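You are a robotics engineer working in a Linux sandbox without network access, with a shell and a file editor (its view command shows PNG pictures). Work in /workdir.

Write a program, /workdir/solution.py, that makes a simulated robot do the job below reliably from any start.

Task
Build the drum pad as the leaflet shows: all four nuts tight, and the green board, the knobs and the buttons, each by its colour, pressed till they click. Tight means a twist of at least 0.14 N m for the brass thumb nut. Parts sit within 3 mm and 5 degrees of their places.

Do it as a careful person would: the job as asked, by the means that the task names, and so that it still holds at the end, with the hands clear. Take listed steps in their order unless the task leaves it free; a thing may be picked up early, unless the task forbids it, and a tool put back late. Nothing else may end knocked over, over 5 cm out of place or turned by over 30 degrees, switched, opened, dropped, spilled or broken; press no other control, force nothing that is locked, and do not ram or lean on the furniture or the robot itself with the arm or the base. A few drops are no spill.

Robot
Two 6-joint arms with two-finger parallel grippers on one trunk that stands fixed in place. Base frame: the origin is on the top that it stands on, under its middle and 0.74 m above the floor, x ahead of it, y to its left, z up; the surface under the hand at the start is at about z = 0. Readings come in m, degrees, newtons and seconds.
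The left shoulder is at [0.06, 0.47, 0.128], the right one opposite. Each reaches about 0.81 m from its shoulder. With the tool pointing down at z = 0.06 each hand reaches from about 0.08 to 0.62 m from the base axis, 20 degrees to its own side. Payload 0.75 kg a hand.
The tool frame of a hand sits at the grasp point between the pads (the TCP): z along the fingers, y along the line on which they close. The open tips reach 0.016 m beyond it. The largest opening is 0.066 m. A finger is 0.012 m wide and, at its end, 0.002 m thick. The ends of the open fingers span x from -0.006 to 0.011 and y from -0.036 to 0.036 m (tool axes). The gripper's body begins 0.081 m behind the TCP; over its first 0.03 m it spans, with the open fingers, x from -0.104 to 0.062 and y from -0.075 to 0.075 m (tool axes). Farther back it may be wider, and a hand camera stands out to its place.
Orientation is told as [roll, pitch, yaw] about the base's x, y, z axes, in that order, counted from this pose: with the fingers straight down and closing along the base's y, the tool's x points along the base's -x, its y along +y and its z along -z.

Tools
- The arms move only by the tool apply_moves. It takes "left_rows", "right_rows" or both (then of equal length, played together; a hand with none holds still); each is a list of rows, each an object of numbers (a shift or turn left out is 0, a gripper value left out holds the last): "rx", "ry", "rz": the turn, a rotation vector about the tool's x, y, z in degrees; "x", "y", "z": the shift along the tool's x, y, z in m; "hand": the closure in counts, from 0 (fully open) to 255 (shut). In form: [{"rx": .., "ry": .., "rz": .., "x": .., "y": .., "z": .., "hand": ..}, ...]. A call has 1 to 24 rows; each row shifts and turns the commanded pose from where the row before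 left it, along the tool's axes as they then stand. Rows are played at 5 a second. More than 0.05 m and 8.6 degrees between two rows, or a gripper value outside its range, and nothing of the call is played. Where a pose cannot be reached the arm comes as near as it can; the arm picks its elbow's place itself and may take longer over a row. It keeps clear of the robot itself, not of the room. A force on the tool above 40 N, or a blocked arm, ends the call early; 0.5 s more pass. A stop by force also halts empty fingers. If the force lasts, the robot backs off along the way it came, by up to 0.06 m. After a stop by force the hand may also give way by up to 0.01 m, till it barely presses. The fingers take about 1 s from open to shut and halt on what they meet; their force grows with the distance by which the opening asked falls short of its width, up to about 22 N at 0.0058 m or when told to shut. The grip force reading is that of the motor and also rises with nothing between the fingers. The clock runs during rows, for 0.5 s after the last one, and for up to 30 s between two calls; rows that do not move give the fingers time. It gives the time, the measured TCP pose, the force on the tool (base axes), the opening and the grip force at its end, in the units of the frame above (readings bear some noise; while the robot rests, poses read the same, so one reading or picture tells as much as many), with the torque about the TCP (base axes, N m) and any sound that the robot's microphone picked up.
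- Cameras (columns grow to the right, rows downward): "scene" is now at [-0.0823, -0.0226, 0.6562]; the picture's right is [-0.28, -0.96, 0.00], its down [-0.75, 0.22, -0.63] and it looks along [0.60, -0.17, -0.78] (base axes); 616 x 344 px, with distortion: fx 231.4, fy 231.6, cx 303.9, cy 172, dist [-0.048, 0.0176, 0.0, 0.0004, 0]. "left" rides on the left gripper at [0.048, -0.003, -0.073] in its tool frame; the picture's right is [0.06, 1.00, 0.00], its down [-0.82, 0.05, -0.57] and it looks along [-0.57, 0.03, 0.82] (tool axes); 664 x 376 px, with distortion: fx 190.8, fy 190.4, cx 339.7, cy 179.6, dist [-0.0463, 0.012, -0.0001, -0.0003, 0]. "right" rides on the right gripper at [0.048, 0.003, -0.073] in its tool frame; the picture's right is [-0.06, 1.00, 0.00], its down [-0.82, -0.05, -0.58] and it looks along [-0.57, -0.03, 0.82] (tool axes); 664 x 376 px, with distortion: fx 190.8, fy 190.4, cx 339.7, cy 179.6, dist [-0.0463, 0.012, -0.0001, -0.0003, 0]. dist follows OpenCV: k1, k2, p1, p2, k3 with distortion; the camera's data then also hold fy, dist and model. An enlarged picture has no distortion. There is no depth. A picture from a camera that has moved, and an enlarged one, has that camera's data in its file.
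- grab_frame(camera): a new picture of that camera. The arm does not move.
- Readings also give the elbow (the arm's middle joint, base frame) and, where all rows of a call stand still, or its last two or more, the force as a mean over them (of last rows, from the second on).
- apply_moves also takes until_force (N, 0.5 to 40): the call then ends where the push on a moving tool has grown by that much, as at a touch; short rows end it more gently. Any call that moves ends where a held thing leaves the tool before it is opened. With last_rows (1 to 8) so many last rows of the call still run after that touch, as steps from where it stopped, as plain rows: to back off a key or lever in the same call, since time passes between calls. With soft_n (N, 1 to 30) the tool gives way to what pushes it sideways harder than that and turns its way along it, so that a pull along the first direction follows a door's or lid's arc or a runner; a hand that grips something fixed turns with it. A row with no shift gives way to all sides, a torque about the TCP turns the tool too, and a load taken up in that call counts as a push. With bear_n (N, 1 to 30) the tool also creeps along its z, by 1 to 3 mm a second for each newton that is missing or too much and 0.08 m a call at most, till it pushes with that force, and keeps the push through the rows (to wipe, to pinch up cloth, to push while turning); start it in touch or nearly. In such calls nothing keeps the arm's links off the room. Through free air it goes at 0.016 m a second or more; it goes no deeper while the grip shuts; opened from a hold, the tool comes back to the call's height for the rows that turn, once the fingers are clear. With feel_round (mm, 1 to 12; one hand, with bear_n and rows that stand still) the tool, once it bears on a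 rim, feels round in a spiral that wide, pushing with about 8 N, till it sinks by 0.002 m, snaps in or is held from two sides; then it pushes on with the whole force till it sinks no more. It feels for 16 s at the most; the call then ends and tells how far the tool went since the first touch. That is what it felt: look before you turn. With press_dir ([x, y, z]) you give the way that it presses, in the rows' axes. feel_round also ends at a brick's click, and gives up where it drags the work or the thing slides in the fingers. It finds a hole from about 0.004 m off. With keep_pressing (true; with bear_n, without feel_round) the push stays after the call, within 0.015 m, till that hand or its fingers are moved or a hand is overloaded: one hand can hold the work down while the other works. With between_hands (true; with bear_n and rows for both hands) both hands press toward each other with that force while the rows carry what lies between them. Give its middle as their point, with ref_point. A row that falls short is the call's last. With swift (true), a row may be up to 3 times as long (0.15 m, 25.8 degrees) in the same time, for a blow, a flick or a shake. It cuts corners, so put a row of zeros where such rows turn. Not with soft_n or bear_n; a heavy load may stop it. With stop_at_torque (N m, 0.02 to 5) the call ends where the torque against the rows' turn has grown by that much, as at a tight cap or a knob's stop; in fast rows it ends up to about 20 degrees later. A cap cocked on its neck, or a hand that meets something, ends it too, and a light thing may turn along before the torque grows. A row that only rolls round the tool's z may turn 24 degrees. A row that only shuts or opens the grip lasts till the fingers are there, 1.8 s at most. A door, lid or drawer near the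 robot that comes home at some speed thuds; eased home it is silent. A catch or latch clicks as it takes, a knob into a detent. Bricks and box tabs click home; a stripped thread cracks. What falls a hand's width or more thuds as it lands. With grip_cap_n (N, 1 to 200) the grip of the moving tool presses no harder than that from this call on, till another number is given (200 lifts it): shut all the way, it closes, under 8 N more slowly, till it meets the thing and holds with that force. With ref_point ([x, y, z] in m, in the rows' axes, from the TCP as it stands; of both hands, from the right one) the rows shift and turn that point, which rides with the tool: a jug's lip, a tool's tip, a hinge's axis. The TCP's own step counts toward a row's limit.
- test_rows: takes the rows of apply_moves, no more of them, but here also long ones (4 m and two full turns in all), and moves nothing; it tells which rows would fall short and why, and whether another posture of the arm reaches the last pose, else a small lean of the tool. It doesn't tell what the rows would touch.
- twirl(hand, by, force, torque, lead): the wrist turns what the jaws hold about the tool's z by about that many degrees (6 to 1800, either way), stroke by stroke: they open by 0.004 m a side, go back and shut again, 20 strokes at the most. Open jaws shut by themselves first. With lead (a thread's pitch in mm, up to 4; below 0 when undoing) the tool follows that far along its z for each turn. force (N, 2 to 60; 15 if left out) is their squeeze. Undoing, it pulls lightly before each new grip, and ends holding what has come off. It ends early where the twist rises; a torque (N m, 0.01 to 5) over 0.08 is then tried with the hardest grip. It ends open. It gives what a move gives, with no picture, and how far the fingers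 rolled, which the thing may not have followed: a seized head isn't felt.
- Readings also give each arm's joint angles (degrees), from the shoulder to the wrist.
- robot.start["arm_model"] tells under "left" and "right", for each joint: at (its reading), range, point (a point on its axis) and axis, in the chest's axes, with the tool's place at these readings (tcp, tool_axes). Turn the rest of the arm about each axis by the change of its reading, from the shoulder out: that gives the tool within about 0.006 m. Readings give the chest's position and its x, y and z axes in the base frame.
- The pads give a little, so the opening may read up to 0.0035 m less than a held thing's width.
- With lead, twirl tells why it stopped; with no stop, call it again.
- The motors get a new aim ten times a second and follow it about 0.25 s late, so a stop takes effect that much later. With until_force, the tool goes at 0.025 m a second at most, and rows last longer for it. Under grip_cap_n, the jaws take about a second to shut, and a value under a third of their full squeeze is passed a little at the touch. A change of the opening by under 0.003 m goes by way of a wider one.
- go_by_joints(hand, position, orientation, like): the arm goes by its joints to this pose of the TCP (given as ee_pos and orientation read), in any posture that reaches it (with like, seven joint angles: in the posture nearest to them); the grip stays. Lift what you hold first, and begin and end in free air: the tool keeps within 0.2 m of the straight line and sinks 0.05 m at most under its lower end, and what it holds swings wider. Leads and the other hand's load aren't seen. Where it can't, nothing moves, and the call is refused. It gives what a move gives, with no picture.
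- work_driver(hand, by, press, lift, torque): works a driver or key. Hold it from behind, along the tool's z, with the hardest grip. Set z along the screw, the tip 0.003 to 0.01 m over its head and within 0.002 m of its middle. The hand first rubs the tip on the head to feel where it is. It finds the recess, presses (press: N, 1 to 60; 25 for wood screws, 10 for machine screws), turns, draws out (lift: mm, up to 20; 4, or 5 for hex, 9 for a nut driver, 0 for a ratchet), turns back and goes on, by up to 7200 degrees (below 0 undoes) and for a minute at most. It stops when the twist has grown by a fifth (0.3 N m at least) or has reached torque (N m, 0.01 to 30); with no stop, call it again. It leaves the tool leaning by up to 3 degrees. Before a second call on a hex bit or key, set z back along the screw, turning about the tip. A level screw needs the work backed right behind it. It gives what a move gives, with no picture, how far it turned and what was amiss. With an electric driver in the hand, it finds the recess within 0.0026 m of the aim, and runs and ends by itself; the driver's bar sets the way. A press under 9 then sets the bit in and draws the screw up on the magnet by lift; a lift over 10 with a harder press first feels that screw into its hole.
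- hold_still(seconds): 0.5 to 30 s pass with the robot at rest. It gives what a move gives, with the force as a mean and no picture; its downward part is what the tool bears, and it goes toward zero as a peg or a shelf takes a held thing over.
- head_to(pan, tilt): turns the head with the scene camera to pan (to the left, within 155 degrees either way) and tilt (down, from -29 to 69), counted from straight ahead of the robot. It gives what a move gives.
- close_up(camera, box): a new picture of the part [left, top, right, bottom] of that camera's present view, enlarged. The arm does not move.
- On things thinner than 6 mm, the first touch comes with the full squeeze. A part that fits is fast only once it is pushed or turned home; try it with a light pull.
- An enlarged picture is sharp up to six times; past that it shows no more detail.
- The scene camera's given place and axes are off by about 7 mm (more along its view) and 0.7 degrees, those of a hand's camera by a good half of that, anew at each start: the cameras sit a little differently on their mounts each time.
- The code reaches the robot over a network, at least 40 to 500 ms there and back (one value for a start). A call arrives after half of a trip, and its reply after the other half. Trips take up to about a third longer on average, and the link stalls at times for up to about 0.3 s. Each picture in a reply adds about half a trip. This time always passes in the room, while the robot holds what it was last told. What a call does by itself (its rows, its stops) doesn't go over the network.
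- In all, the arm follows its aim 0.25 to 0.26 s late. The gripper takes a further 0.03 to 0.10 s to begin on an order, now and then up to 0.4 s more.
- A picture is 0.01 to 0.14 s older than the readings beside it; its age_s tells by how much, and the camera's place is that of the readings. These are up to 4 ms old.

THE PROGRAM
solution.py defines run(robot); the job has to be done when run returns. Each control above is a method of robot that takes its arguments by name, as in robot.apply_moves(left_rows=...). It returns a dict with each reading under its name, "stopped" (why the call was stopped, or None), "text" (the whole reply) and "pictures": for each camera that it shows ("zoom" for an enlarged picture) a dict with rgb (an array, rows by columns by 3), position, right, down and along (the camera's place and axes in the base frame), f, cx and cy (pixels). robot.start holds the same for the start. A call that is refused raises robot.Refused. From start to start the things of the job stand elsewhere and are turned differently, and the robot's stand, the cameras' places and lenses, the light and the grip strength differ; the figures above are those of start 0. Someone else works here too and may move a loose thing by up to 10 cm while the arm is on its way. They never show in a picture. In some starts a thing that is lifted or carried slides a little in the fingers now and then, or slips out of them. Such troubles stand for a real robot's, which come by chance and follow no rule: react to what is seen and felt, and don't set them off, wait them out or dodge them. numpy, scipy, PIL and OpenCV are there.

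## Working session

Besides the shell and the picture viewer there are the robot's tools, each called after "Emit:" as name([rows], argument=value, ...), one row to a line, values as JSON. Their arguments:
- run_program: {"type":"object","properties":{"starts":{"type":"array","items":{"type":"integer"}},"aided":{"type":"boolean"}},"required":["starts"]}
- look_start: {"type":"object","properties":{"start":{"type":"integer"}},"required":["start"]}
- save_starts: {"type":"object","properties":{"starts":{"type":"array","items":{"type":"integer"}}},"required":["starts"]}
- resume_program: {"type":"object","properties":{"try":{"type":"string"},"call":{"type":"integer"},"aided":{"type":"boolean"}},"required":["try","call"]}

Start 0 reads:
t: 0.0
left_ee_pos: [0.3946, 0.4716, 0.2018]
left_orientation: [0.0, 1.1, 0.0]
left_force: [-0.1, 1.0, -0.2]
left_ft_torque: [-0.02, 0.01, 0.01]
left_gripper_width: 0.066
left_grip_force: 0.1
left_joint angles: [-0.3, -3.7, 0.0, 99.4, 0.0, 85.5, -0.4]
left_elbow: [0.1, 0.47, 0.431]
right_ee_pos: [0.291, -0.3011, 0.3378]
right_orientation: [-0.6, 0.9, 0.0]
right_force: [-0.8, 0.3, -0.4]
right_ft_torque: [-0.02, -0.02, 0.01]
right_gripper_width: 0.066
right_grip_force: 0.0
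right_joint angles: [36.1, -9.7, 0.0, 79.4, 0.0, 111.3, 36.1]
right_elbow: [0.0669, -0.4649, 0.4341]
chest position: [0.0002, -0.0001, 0.128]
chest axes: [[1.0, 0.0, 0.0], [0.0, 1.0, 0.0], [0.0, 0.0, 1.0]]
head pan, tilt: [-16.2, 51.2]
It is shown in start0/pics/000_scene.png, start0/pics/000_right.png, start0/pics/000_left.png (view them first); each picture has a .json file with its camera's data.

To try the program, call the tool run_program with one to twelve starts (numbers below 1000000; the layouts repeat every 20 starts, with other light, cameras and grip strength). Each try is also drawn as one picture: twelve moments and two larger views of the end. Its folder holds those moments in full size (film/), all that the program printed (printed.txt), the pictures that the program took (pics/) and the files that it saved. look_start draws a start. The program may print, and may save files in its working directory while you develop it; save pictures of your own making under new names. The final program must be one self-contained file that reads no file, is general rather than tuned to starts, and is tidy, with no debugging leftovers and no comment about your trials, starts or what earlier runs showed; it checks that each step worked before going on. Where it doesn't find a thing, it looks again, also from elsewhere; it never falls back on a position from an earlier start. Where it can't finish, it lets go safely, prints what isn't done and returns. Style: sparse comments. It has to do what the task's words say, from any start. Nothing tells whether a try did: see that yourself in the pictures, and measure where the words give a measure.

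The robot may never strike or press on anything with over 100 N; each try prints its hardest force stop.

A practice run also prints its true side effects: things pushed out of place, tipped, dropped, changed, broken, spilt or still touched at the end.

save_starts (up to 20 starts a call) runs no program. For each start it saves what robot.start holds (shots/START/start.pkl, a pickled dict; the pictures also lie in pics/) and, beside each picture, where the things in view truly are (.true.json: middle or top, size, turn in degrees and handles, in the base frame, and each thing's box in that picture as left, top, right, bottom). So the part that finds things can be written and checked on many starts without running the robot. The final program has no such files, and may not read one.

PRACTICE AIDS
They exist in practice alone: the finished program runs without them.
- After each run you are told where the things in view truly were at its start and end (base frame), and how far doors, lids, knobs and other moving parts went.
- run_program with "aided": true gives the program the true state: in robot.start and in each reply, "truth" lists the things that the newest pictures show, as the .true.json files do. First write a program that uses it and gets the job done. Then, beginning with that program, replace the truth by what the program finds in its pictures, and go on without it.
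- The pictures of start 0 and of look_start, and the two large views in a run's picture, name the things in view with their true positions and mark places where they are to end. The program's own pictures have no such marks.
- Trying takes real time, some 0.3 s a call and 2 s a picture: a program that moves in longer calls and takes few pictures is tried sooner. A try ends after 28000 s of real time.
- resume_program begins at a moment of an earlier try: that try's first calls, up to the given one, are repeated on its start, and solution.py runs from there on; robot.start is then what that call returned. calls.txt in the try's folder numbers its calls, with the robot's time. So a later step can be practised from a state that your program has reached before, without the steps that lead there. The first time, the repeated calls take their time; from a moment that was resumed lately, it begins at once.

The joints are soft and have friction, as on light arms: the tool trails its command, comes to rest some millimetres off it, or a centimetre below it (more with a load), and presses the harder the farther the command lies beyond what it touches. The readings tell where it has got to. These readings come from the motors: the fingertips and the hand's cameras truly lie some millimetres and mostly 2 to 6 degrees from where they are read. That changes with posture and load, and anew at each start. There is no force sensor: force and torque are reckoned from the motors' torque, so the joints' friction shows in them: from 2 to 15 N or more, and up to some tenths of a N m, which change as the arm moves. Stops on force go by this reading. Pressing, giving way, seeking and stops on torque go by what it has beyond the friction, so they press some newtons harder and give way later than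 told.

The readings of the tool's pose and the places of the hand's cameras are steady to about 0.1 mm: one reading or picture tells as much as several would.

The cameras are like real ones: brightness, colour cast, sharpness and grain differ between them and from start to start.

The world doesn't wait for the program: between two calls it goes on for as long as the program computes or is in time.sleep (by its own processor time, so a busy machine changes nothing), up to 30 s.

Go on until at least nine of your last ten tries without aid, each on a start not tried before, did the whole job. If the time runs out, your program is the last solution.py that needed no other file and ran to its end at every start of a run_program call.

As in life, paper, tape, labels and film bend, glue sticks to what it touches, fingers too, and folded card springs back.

```bash
cd /workdir; ls -laR . | head -50; cat start0/pics/*.json; nproc; free -g
```

```text
.:
total 16
drwxr-xr-x  4 agent agent 4096 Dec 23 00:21 .
drwxr-xr-x 22 root  root  4096 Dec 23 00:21 ..
drwxr-xr-x  2 agent agent 4096 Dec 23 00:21 pics
drwxr-xr-x  3 agent agent 4096 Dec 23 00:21 start0

./pics:
total 8
drwxr-xr-x 2 agent agent 4096 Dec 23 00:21 .
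drwxr-xr-x 4 agent agent 4096 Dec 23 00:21 ..

./start0:
total 12
drwxr-xr-x 3 agent agent 4096 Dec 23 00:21 .
drwxr-xr-x 4 agent agent 4096 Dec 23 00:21 ..
drwxr-xr-x 2 agent agent 4096 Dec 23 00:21 pics

./start0/pics:
total 1104
drwxr-xr-x 2 agent agent   4096 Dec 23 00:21 .
drwxr-xr-x 3 agent agent   4096 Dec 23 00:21 ..
-rw-r--r-- 1 agent agent    277 Jan  1  1970 000_left.json
-rw-r--r-- 1 agent agent 348810 Jan  1  1970 000_left.png
-rw-r--r-- 1 agent agent    280 Jan  1  1970 000_right.json
-rw-r--r-- 1 agent agent 396167 Jan  1  1970 000_right.png
-rw-r--r-- 1 agent agent    275 Jan  1  1970 000_scene.json
-rw-r--r-- 1 agent agent 360190 Jan  1  1970 000_scene.png
{"position": [0.3469, 0.4687, 0.2756], "right": [-0.0606, 0.9981, -0.0006], "down": [0.828, 0.0506, 0.5584], "along": [0.5574, 0.0333, -0.8296], "f": 190.8, "cx": 339.7, "cy": 179.6, "fy": 190.4, "dist": [-0.0463, 0.012, -0.0001, -0.0003, 0], "model": "radial", "age_s": 0.049}{"position": [0.2444, -0.2967, 0.4117], "right": [0.0581, 0.9982, -0.0128], "down": [0.8253, -0.0408, 0.5631], "along": [0.5616, -0.0433, -0.8263], "f": 190.8, "cx": 339.7, "cy": 179.6, "fy": 190.4, "dist": [-0.0463, 0.012, -0.0001, -0.0003, 0], "model": "radial", "age_s": 0.043}{"position": [-0.0823, -0.0226, 0.6562], "right": [-0.2793, -0.9602, 0.0], "down": [-0.7486, 0.2177, -0.6262], "along": [0.6013, -0.1749, -0.7796], "f": 231.4, "cx": 303.9, "cy": 172.0, "fy": 231.6, "dist": [-0.048, 0.0176, 0.0, 0.0004, 0], "model": "radial", "age_s": 0.025}2
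               total        used        free      shared  buff/cache   available
Mem:               3           0           3           0           0           3
Swap:              0           0           0
```

View /workdir/start0/pics/000_scene.png

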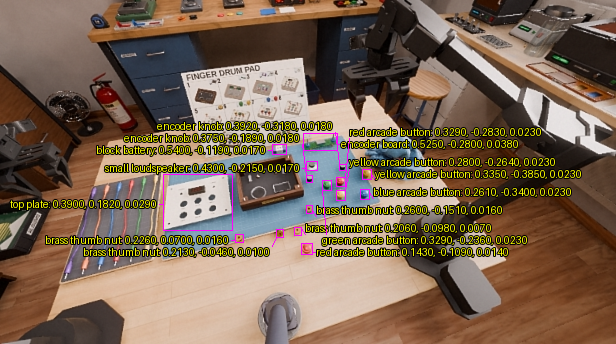

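View /workdir/start0/pics/000_right.png

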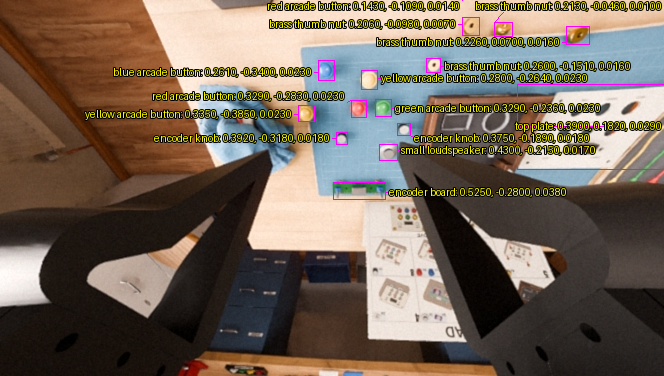

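View /workdir/start0/pics/000_left.png

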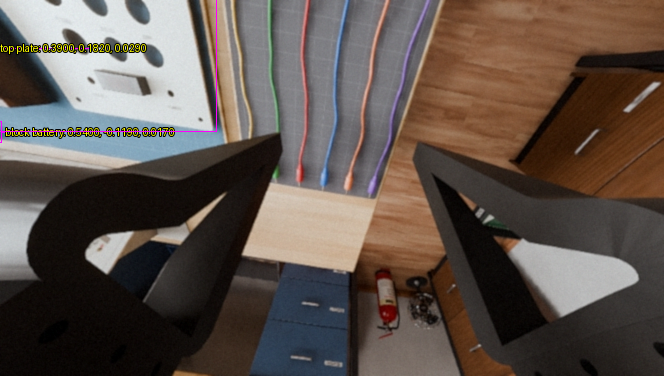

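Emit:
save_starts(starts=[0,1,2,3,4,5,6,7,8,9,10,11,12,13,14,15,16,17,18,19])

```text
shots/0: start.pkl, pics/000_scene.true.json, pics/000_right.true.json, pics/000_left.true.json
shots/1: start.pkl, pics/000_scene.true.json, pics/000_right.true.json, pics/000_left.true.json
shots/2: start.pkl, pics/000_scene.true.json, pics/000_right.true.json, pics/000_left.true.json
shots/3: start.pkl, pics/000_scene.true.json, pics/000_right.true.json, pics/000_left.true.json
shots/4: start.pkl, pics/000_scene.true.json, pics/000_right.true.json, pics/000_left.true.json
shots/5: start.pkl, pics/000_scene.true.json, pics/000_right.true.json, pics/000_left.true.json
shots/6: start.pkl, pics/000_scene.true.json, pics/000_right.true.json, pics/000_left.true.json
shots/7: start.pkl, pics/000_scene.true.json, pics/000_right.true.json, pics/000_left.true.json
shots/8: start.pkl, pics/000_scene.true.json, pics/000_right.true.json, pics/000_left.true.json
shots/9: start.pkl, pics/000_scene.true.json, pics/000_right.true.json, pics/000_left.true.json
shots/10: start.pkl, pics/000_scene.true.json, pics/000_right.true.json, pics/000_left.true.json
shots/11: start.pkl, pics/000_scene.true.json, pics/000_right.true.json, pics/000_left.true.json
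shots/12: start.pkl, pics/000_scene.true.json, pics/000_right.true.json, pics/000_left.true.json
shots/13: start.pkl, pics/000_scene.true.json, pics/000_right.true.json, pics/000_left.true.json
shots/14: start.pkl, pics/000_scene.true.json, pics/000_right.true.json, pics/000_left.true.json
shots/15: start.pkl, pics/000_scene.true.json, pics/000_right.true.json, pics/000_left.true.json
shots/16: start.pkl, pics/000_scene.true.json, pics/000_right.true.json, pics/000_left.true.json
shots/17: start.pkl, pics/000_scene.true.json, pics/000_right.true.json, pics/000_left.true.json
shots/18: start.pkl, pics/000_scene.true.json, pics/000_right.true.json, pics/000_left.true.json
shots/19: start.pkl, pics/000_scene.true.json, pics/000_right.true.json, pics/000_left.true.json
```

```bash
cd /workdir; cat > solution.py <<'EOF'
import numpy as np, pickle
from PIL import Image
def run(robot):
    s=robot.start
    print({k:v for k,v in s.items() if k not in('pictures',)})
    for i,b in enumerate([[175,55,315,135],[180,60,250,125],[240,55,310,120],[230,145,320,215],[155,165,245,240],[290,125,390,205],[225,195,325,260]]):
        r=robot.close_up(camera='scene',box=b)
        p=r['pictures']['zoom']
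        print({k:v for k,v in p.items() if k!='rgb'},p['rgb'].shape)
        Image.fromarray(p['rgb']).save(f'z{i}.png')
    print(r['text'])
EOF
```

```text
(no output)
```

Emit:
run_program(starts=[0], aided=true)

```text
start 0: the program ran to its end; ended at 3 s after 7 calls; force stops 0; side effects: none; picture: runs/002_start0/film.png
truly, at the start (base frame, m): block battery middle [0.54, -0.119, 0.017], turned 85.0 degrees; small loudspeaker middle [0.43, -0.215, 0.017], turned 41.0 degrees; top plate middle [0.39, 0.182, 0.029], turned -90.0 degrees; encoder board middle [0.525, -0.28, 0.038], turned -90.0 degrees; brass thumb nut middle [0.226, 0.07, 0.016], turned -115.0 degrees; brass thumb nut middle [0.213, -0.046, 0.01], turned 124.0 degrees; brass thumb nut middle [0.206, -0.098, 0.007], turned 29.0 degrees; brass thumb nut middle [0.26, -0.151, 0.016], turned -90.0 degrees; yellow arcade button middle [0.28, -0.264, 0.023], turned 2.0 degrees; green arcade button middle [0.329, -0.236, 0.023], turned 130.0 degrees; yellow arcade button middle [0.335, -0.385, 0.023], turned -18.0 degrees; red arcade button middle [0.329, -0.283, 0.023], turned -90.0 degrees; blue arcade button middle [0.261, -0.34, 0.023], turned -135.0 degrees; red arcade button middle [0.143, -0.109, 0.014], turned 98.0 degrees; encoder knob middle [0.375, -0.189, 0.018], turned 14.0 degrees; encoder knob middle [0.392, -0.318, 0.018], turned -20.0 degrees
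truly, at the end (base frame, m): block battery middle [0.54, -0.119, 0.017], turned 85.0 degrees; small loudspeaker middle [0.43, -0.215, 0.017], turned 41.0 degrees; top plate middle [0.39, 0.182, 0.029], turned -90.0 degrees; encoder board middle [0.525, -0.28, 0.038], turned -90.0 degrees; brass thumb nut middle [0.226, 0.07, 0.016], turned -115.0 degrees; brass thumb nut middle [0.213, -0.046, 0.01], turned 124.0 degrees; brass thumb nut middle [0.206, -0.098, 0.007], turned 29.0 degrees; brass thumb nut middle [0.26, -0.151, 0.016], turned -90.0 degrees; yellow arcade button middle [0.28, -0.264, 0.023], turned 2.0 degrees; green arcade button middle [0.329, -0.236, 0.023], turned 130.0 degrees; yellow arcade button middle [0.335, -0.385, 0.023], turned -18.0 degrees; red arcade button middle [0.329, -0.283, 0.023], turned -90.0 degrees; blue arcade button middle [0.261, -0.34, 0.023], turned -135.0 degrees; red arcade button middle [0.143, -0.109, 0.014], turned 98.0 degrees; encoder knob middle [0.375, -0.189, 0.018], turned 14.0 degrees; encoder knob middle [0.392, -0.318, 0.018], turned -20.0 degrees
 0.04, 111.32, 36.07], 'range': [[-175.0, 175.0], [-104.0, 70.0], [0.0, 0.0], [2.0, 178.0], [-175.0, 175.0], [-105.0, 126.0], [-175.0, 175.0]], 'point': [[0.06, -0.47, -0.048], [0.06, -0.47, 0.0], [0.06, -0.47, 0.0], [0.0667, -0.4651, 0.3058], [0.2183, -0.3544, 0.3749], [0.294, -0.299, 0.4095], [0.2924, -0.3002, 0.3048]], 'axis': [[0.0, 0.0, 1.0], [-0.5899, 0.8075, 0.0], [0.0, 0.0, 0.0], [-0.5899, 0.8075, 0.0], [0.7577, 0.5535, 0.3458], [-0.59, 0.8074, 0.0006], [-0.0157, -0.0108, -0.9998]], 'slides': [False, False, False, False, False, False, False], 'tcp': [0.291, -0.3012, 0.2098], 'tool_axes': [[-0.9999, -0.0006, 0.0149], [-0.0008, 0.9999, -0.0108], [-0.0149, -0.0108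, -0.9998]]}}}
{'position': array([-0.0823, -0.0226,  0.6562]), 'right': array([-0.2793, -0.9602,  0.    ]), 'down': array([-0.7486,  0.2177, -0.6262]), 'along': array([ 0.6013, -0.1749, -0.7796]), 'f': 970.7, 'cx': 561.1, 'cy': 501.8, 'age_s': 0.034} (346, 616, 3)
{'position': array([-0.0823, -0.0226,  0.6562]), 'right': array([-0.2793, -0.9602,  0.    ]), 'down': array([-0.7486,  0.2177, -0.6262]), 'along': array([ 0.6013, -0.1749, -0.7796]), 'f': 1192.9, 'cx': 774.0, 'cy': 589.4, 'age_s': 0.026} (346, 616, 3)
{'position': array([-0.0823, -0.0226,  0.6562]), 'right': array([-0.2793, -0.9602,  0.    ]), 'down': array([-0.7486,  0.2177, -0.6262]), 'along': array([ 0.6013, -0.1749, -0.7796]), 'f': 1204.8, 'cx': 460.7, 'cy': 617.6, 'age_s': 0.051} (346, 616, 3)
{'position': array([-0.0823, -0.0226,  0.6562]), 'right': array([-0.2793, -0.9602,  0.    ]), 'down': array([-0.7486,  0.2177, -0.6262]), 'along': array([ 0.6013, -0.1749, -0.7796]), 'f': 1139.0, 'cx': 451.3, 'cy': 133.6, 'age_s': 0.053} (346, 616, 3)
{'position': array([-0.0823, -0.0226,  0.6562]), 'right': array([-0.2793, -0.9602,  0.    ]), 'down': array([-0.7486,  0.2177, -0.6262]), 'along': array([ 0.6013, -0.1749, -0.7796]), 'f': 1048.2, 'cx': 786.3, 'cy': 32.1, 'age_s': 0.031} (346, 616, 3)
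{'position': array([-0.0823, -0.0226,  0.6562]), 'right': array([-0.2793, -0.9602,  0.    ]), 'down': array([-0.7486,  0.2177, -0.6262]), 'along': array([ 0.6013, -0.1749, -0.7796]), 'f': 995.9, 'cx': 151.2, 'cy': 203.6, 'age_s': 0.043} (346, 616, 3)
{'position': array([-0.0823, -0.0226,  0.6562]), 'right': array([-0.2793, -0.9602,  0.    ]), 'down': array([-0.7486,  0.2177, -0.6262]), 'along': array([ 0.6013, -0.1749, -0.7796]), 'f': 1215.6, 'cx': 461.8, 'cy': -120.9, 'age_s': 0.054} (346, 616, 3)
5.25 times; it has an f, cx and cy of its own
```

```bash
cd /workdir; ls -R runs | head -60; cat runs/002_start0/printed.txt | head -c 9000; echo; cat shots/0/pics/000_scene.true.json
```

```text
runs:
002_start0

runs/002_start0:
calls.txt
film
film.png
pics
printed.txt
solution.py
z0.png
z1.png
z2.png
z3.png
z4.png
z5.png
z6.png

runs/002_start0/film:
00_0s.png
01_0s.png
02_0s.png
03_0s.png
04_0s.png
05_0s.png
06_3s.png
07_3s.png
08_3s.png
09_3s.png
10_3s.png
11_3s.png

runs/002_start0/pics:
000_left.json
000_left.png
000_right.json
000_right.png
000_scene.json
000_scene.png
001_zoom.json
001_zoom.png
002_zoom.json
002_zoom.png
003_zoom.json
003_zoom.png
004_zoom.json
004_zoom.png
005_zoom.json
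005_zoom.png
006_zoom.json
006_zoom.png
007_zoom.json
007_zoom.png
{'stopped': None, 'text': 't: 0.0\nleft_ee_pos: [0.3946, 0.4716, 0.2018]\nleft_orientation: [0.0, 1.1, 0.0]\nleft_force: [-0.1, 1.0, -0.2]\nleft_ft_torque: [-0.02, 0.01, 0.01]\nleft_gripper_width: 0.066\nleft_grip_force: 0.1\nleft_joint angles: [-0.3, -3.7, 0.0, 99.4, 0.0, 85.5, -0.4]\nleft_elbow: [0.1, 0.47, 0.431]\nright_ee_pos: [0.291, -0.3011, 0.3378]\nright_orientation: [-0.6, 0.9, 0.0]\nright_force: [-0.8, 0.3, -0.4]\nright_ft_torque: [-0.02, -0.02, 0.01]\nright_gripper_width: 0.066\nright_grip_force: 0.0\nright_joint angles: [36.1, -9.7, 0.0, 79.4, 0.0, 111.3, 36.1]\nright_elbow: [0.0669, -0.4649, 0.4341]\nchest position: [0.0002, -0.0001, 0.128]\nchest axes: [[1.0, 0.0, 0.0], [0.0, 1.0, 0.0], [0.0, 0.0, 1.0]]\nhead pan, tilt: [-16.2, 51.2]', 't': 0.0, 'left_ee_pos': [0.3946, 0.4716, 0.2018], 'left_orientation': [0.0, 1.1, 0.0], 'left_force': [-0.1, 1.0, -0.2], 'left_ft_torque': [-0.02, 0.01, 0.01], 'left_gripper_width': 0.066, 'left_grip_force': 0.1, 'left_joint angles': [-0.3, -3.7, 0.0, 99.4, 0.0, 85.5, -0.4], 'left_elbow': [0.1, 0.47, 0.431], 'right_ee_pos': [0.291, -0.3011, 0.3378], 'right_orientation': [-0.6, 0.9, 0.0], 'right_force': [-0.8, 0.3, -0.4], 'right_ft_torque': [-0.02, -0.02, 0.01], 'right_gripper_width': 0.066, 'right_grip_force': 0.0, 'right_joint angles': [36.1, -9.7, 0.0, 79.4, 0.0, 111.3, 36.1], 'right_elbow': [0.0669, -0.4649, 0.4341], 'chest position': [0.0002, -0.0001, 0.128], 'chest axes': [[1.0, 0.0, 0.0], [0.0, 1.0, 0.0], [0.0, 0.0, 1.0]], 'head pan, tilt': [-16.2, 51.2], 'truth': [{'name': 'block battery', 'centre': [0.54, -0.119, 0.017], 'size': [0.048, 0.026, 0.016], 'yaw': 85.0, 'tilt': 0, 'foot_top_z': [0.009, 0.026]}, {'name': 'small loudspeaker', 'centre': [0.43,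 -0.215, 0.017], 'size': [0.04, 0.04, 0.016], 'yaw': 41.0, 'tilt': 0, 'foot_top_z': [0.009, 0.025]}, {'name': 'top plate', 'centre': [0.39, 0.182, 0.029], 'size': [0.2, 0.16, 0.016], 'yaw': -90.0, 'tilt': 0, 'foot_top_z': [0.021, 0.037]}, {'name': 'encoder board', 'centre': [0.525, -0.28, 0.038], 'size': [0.132, 0.032, 0.043], 'yaw': -90.0, 'tilt': 0, 'foot_top_z': [0.016, 0.059]}, {'name': 'brass thumb nut', 'centre': [0.226, 0.07, 0.016], 'size': [0.022, 0.022, 0.013], 'yaw': -115.0, 'tilt': 0, 'foot_top_z': [0.009, 0.022]}, {'name': 'brass thumb nut', 'centre': [0.213, -0.046, 0.01], 'size': [0.022, 0.022, 0.013], 'yaw': 124.0, 'tilt': 53, 'foot_top_z': [-0.006, 0.026]}, {'name': 'brass thumb nut', 'centre': [0.206, -0.098, 0.007], 'size': [0.022, 0.022, 0.013], 'yaw': 29.0, 'tilt': 0, 'foot_top_z': [0.0, 0.013]}, {'name': 'brass thumb nut', 'centre': [0.26, -0.151, 0.016], 'size': [0.022, 0.022, 0.013], 'yaw': -90.0, 'tilt': 0, 'foot_top_z': [0.009, 0.022]}, {'name': 'yellow arcade button', 'centre': [0.28, -0.264, 0.023], 'size': [0.029, 0.029, 0.028], 'yaw': 2.0, 'tilt': 0, 'foot_top_z': [0.009, 0.037]}, {'name': 'green arcade button', 'centre': [0.329, -0.236, 0.023], 'size': [0.029, 0.029, 0.028], 'yaw': 130.0, 'tilt': 0, 'foot_top_z': [0.009, 0.037]}, {'name': 'yellow arcade button', 'centre': [0.335, -0.385, 0.023], 'size': [0.029, 0.029, 0.028], 'yaw': -18.0, 'tilt': 0, 'foot_top_z': [0.009, 0.037]}, {'name': 'red arcade button', 'centre': [0.329, -0.283, 0.023], 'size': [0.029, 0.029, 0.028], 'yaw': -90.0, 'tilt': 0, 'foot_top_z': [0.009, 0.037]}, {'name': 'blue arcade button', 'centre': [0.261, -0.34, 0.023], 'size': [0.029, 0.029, 0.028], 'yaw': -135.0, 'tilt': 0, 'foot_top_z': [0.009, 0.037]}, {'name': 'red arcade button', 'centre': [0.143, -0.109, 0.014],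 'size': [0.029, 0.029, 0.028], 'yaw': 98.0, 'tilt': 0, 'foot_top_z': [0.0, 0.028]}, {'name': 'encoder knob', 'centre': [0.375, -0.189, 0.018], 'size': [0.021, 0.021, 0.017], 'yaw': 14.0, 'tilt': 0, 'foot_top_z': [0.009, 0.026]}, {'name': 'encoder knob', 'centre': [0.392, -0.318, 0.018], 'size': [0.021, 0.021, 0.017], 'yaw': -20.0, 'tilt': 0, 'foot_top_z': [0.009, 0.026]}], 'arm_model': {'left': {'at': [-0.3, -3.7, 0.0, 99.41, 0.04, 85.47, -0.36], 'range': [[-175.0, 175.0], [-104.0, 70.0], [0.0, 0.0], [2.0, 178.0], [-175.0, 175.0], [-105.0, 126.0], [-175.0, 175.0]], 'point': [[0.06, 0.47, -0.048], [0.06, 0.47, 0.0], [0.06, 0.47, 0.0], [0.1, 0.4702, 0.3033], [0.2991, 0.4713, 0.2834], [0.3986, 0.4718, 0.2734], [0.3964, 0.4717, 0.1687]], 'axis': [[0.0, 0.0, -1.0], [-0.0053, 1.0, 0.0], [0.0, 0.0, 0.0], [-0.0053, 1.0, 0.0], [-0.995, -0.0052, 0.0995], [-0.0053, 1.0, -0.0007], [0.0205, 0.0008, 0.9998]], 'slides': [False, False, False, False, False, False, False], 'tcp': [0.3945, 0.4716, 0.0737], 'tool_axes': [[-0.9998, 0.0002, 0.0197], [0.0002, 1.0, -0.0008], [-0.0197, -0.0008, -0.9998]]}, 'right': {'at': [36.15, -9.67, 0.0, 79.44, 0.04, 111.32, 36.07], 'range': [[-175.0, 175.0], [-104.0, 70.0], [0.0, 0.0], [2.0, 178.0], [-175.0, 175.0], [-105.0, 126.0], [-175.0, 175.0]], 'point': [[0.06, -0.47, -0.048], [0.06, -0.47, 0.0], [0.06, -0.47, 0.0], [0.0667, -0.4651, 0.3058], [0.2183, -0.3544, 0.3749], [0.294, -0.299, 0.4095], [0.2924, -0.3002, 0.3048]], 'axis': [[0.0, 0.0, 1.0], [-0.5899, 0.8075, 0.0], [0.0, 0.0, 0.0], [-0.5899, 0.8075, 0.0], [0.7577, 0.5535, 0.3458], [-0.59, 0.8074, 0.0006], [-0.0157, -0.0108, -0.9998]], 'slides': [False, False, False, False, False, False, False], 'tcp': [0.291, -0.3012, 0.2098], 'tool_axes': [[-0.9999, -0.0006, 0.0149], [-0.0008, 0.9999, -0.0108],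 [-0.0149, -0.0108, -0.9998]]}}}
{'position': array([-0.0823, -0.0226,  0.6562]), 'right': array([-0.2793, -0.9602,  0.    ]), 'down': array([-0.7486,  0.2177, -0.6262]), 'along': array([ 0.6013, -0.1749, -0.7796]), 'f': 970.7, 'cx': 561.1, 'cy': 501.8, 'age_s': 0.034} (346, 616, 3)
{'position': array([-0.0823, -0.0226,  0.6562]), 'right': array([-0.2793, -0.9602,  0.    ]), 'down': array([-0.7486,  0.2177, -0.6262]), 'along': array([ 0.6013, -0.1749, -0.7796]), 'f': 1192.9, 'cx': 774.0, 'cy': 589.4, 'age_s': 0.026} (346, 616, 3)
{'position': array([-0.0823, -0.0226,  0.6562]), 'right': array([-0.2793, -0.9602,  0.    ]), 'down': array([-0.7486,  0.2177, -0.6262]), 'along': array([ 0.6013, -0.1749, -0.7796]), 'f': 1204.8, 'cx': 460.7, 'cy': 617.6, 'age_s': 0.051} (346, 616, 3)
{'position': array([-0.0823, -0.0226,  0.6562]), 'right': array([-0.2793, -0.9602,  0.    ]), 'down': array([-0.7486,  0.2177, -0.6262]), 'along': array([ 0.6013, -0.1749, -0.7796]), 'f': 1139.0, 'cx': 451.3, 'cy': 133.6, 'age_s': 0.053} (346, 616, 3)
{'position': array([-0.0823, -0.0226,  0.6562]), 'right': array([-0.2793, -0.9602,  0.    ]), 'down': array([-0.7486,  0.2177, -0.6262]), 'along': array([ 0.6013, -0.1749, -0.7796]), 'f': 1048.2, 'cx': 786.3, 'cy': 32.1, 'age_s': 0.031} (346, 616, 3)
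{'position': array([-0.0823, -0.0226,  0.6562]), 'right': array([-0.2793, -0.9602,  0.    ]), 'down': array([-0.7486,  0.2177, -0.6262]), 'along': array([ 0.6013, -0.1749, -0.7796]), 'f': 995.9, 'cx': 151.2, 'cy': 203.6, 'age_s': 0.043} (346, 616, 3)
{'position': array([-0.0823, -0.0226,  0.6562]), 'right': array([-0.2793, -0.9602,  0.    ]), 'down': array([-0.7486,  0.2177, -0.6262]), 'along': array([ 0.6013, -0.1749, -0.7796]), 'f': 1215.6, 'cx': 461.8, 'cy': -120.9, 'age_s': 0.054} (346, 616, 3)
5.25 times; it has an f, cx and cy of its own

{"time_s": 0.0, "things": [{"name": "block battery", "centre": [0.54, -0.119, 0.017], "size": [0.048, 0.026, 0.016], "yaw": 85.0, "tilt": 0, "foot_top_z": [0.009, 0.026], "box": [272, 144, 286, 154]}, {"name": "small loudspeaker", "centre": [0.43, -0.215, 0.017], "size": [0.04, 0.04, 0.016], "yaw": 41.0, "tilt": 0, "foot_top_z": [0.009, 0.025], "box": [306, 161, 317, 170]}, {"name": "top plate", "centre": [0.39, 0.182, 0.029], "size": [0.2, 0.16, 0.016], "yaw": -90.0, "tilt": 0, "foot_top_z": [0.021, 0.037], "box": [163, 174, 232, 230]}, {"name": "encoder board", "centre": [0.525, -0.28, 0.038], "size": [0.132, 0.032, 0.043], "yaw": -90.0, "tilt": 0, "foot_top_z": [0.016, 0.059], "box": [303, 133, 337, 150]}, {"name": "brass thumb nut", "centre": [0.226, 0.07, 0.016], "size": [0.022, 0.022, 0.013], "yaw": -115.0, "tilt": 0, "foot_top_z": [0.009, 0.022], "box": [235, 234, 243, 242]}, {"name": "brass thumb nut", "centre": [0.213, -0.046, 0.01], "size": [0.022, 0.022, 0.013], "yaw": 124.0, "tilt": 53, "foot_top_z": [-0.006, 0.026], "box": [276, 229, 283, 237]}, {"name": "brass thumb nut", "centre": [0.206, -0.098, 0.007], "size": [0.022, 0.022, 0.013], "yaw": 29.0, "tilt": 0, "foot_top_z": [0.0, 0.013], "box": [294, 227, 301, 235]},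 {"name": "brass thumb nut", "centre": [0.26, -0.151, 0.016], "size": [0.022, 0.022, 0.013], "yaw": -90.0, "tilt": 0, "foot_top_z": [0.009, 0.022], "box": [306, 205, 312, 213]}, {"name": "yellow arcade button", "centre": [0.28, -0.264, 0.023], "size": [0.029, 0.029, 0.028], "yaw": 2.0, "tilt": 0, "foot_top_z": [0.009, 0.037], "box": [336, 190, 345, 200]}, {"name": "green arcade button", "centre": [0.329, -0.236, 0.023], "size": [0.029, 0.029, 0.028], "yaw": 130.0, "tilt": 0, "foot_top_z": [0.009, 0.037], "box": [322, 180, 331, 190]}, {"name": "yellow arcade button", "centre": [0.335, -0.385, 0.023], "size": [0.029, 0.029, 0.028], "yaw": -18.0, "tilt": 0, "foot_top_z": [0.009, 0.037], "box": [362, 169, 371, 179]}, {"name": "red arcade button", "centre": [0.329, -0.283, 0.023], "size": [0.029, 0.029, 0.028], "yaw": -90.0, "tilt": 0, "foot_top_z": [0.009, 0.037], "box": [336, 177, 345, 186]}, {"name": "blue arcade button", "centre": [0.261, -0.34, 0.023], "size": [0.029, 0.029, 0.028], "yaw": -135.0, "tilt": 0, "foot_top_z": [0.009, 0.037], "box": [360, 189, 369, 199]}, {"name": "red arcade button", "centre": [0.143, -0.109, 0.014], "size": [0.029, 0.029, 0.028], "yaw": 98.0, "tilt": 0, "foot_top_z": [0.0, 0.028], "box": [301, 243, 312, 254]}, {"name": "encoder knob", "centre": [0.375, -0.189, 0.018], "size": [0.021, 0.021, 0.017], "yaw": 14.0, "tilt": 0, "foot_top_z": [0.009, 0.026], "box": [306, 175, 312, 182]}, {"name": "encoder knob", "centre": [0.392, -0.318, 0.018], "size": [0.021, 0.021, 0.017], "yaw": -20.0, "tilt": 0, "foot_top_z": [0.009, 0.026], "box": [339, 164, 346, 170]}]}
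```

View /workdir/runs/002_start0/film.png

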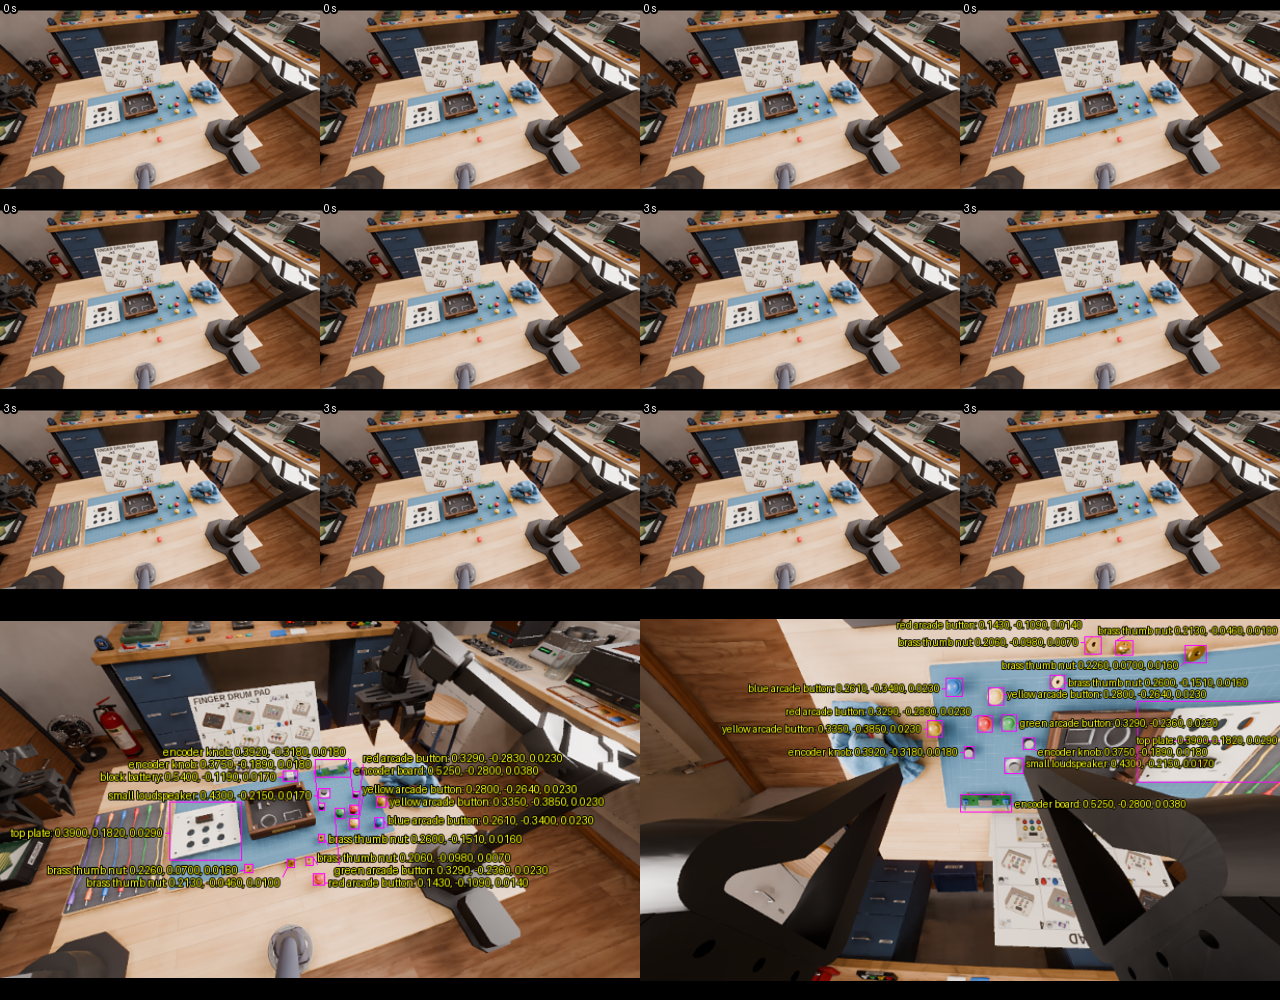

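```bash
cd /workdir; mkdir -p tmp; cat > mont.py <<'EOF'
import sys
from PIL import Image
def mont(files,out,cols=2,scale=1.0):
    ims=[Image.open(f).convert('RGB') if isinstance(f,str) else f for f in files]
    w=max(i.width for i in ims);h=max(i.height for i in ims)
    w=int(w*scale);h=int(h*scale)
    rows=(len(ims)+cols-1)//cols
    M=Image.new('RGB',(w*cols,h*rows))
    for k,i in enumerate(ims):
        if scale!=1: i=i.resize((int(i.width*scale),int(i.height*scale)),Image.LANCZOS)
        M.paste(i,((k%cols)*w,(k//cols)*h))
    M.save(out)
if __name__=='__main__':
    mont(sys.argv[4:],sys.argv[1],int(sys.argv[2]),float(sys.argv[3]))
EOF
python mont.py tmp/a.png 1 2.2 runs/002_start0/z0.png; python mont.py tmp/b.png 2 1.3 runs/002_start0/z[1-6].png; python -c "import cv2,scipy,sys;print(cv2.__version__,scipy.__version__,sys.version)"; pip list 2>/dev/null; which gcc g++ cc
```

```text
4.12.0 1.16.1 3.13.15 (main, Aug  5 2026, 12:25:43) [GCC 15.3.0]which: no gcc in (/usr/local/sbin:/usr/local/bin:/usr/sbin:/usr/bin:/sbin:/bin)
which: no g++ in (/usr/local/sbin:/usr/local/bin:/usr/sbin:/usr/bin:/sbin:/bin)
which: no cc in (/usr/local/sbin:/usr/local/bin:/usr/sbin:/usr/bin:/sbin:/bin)
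```

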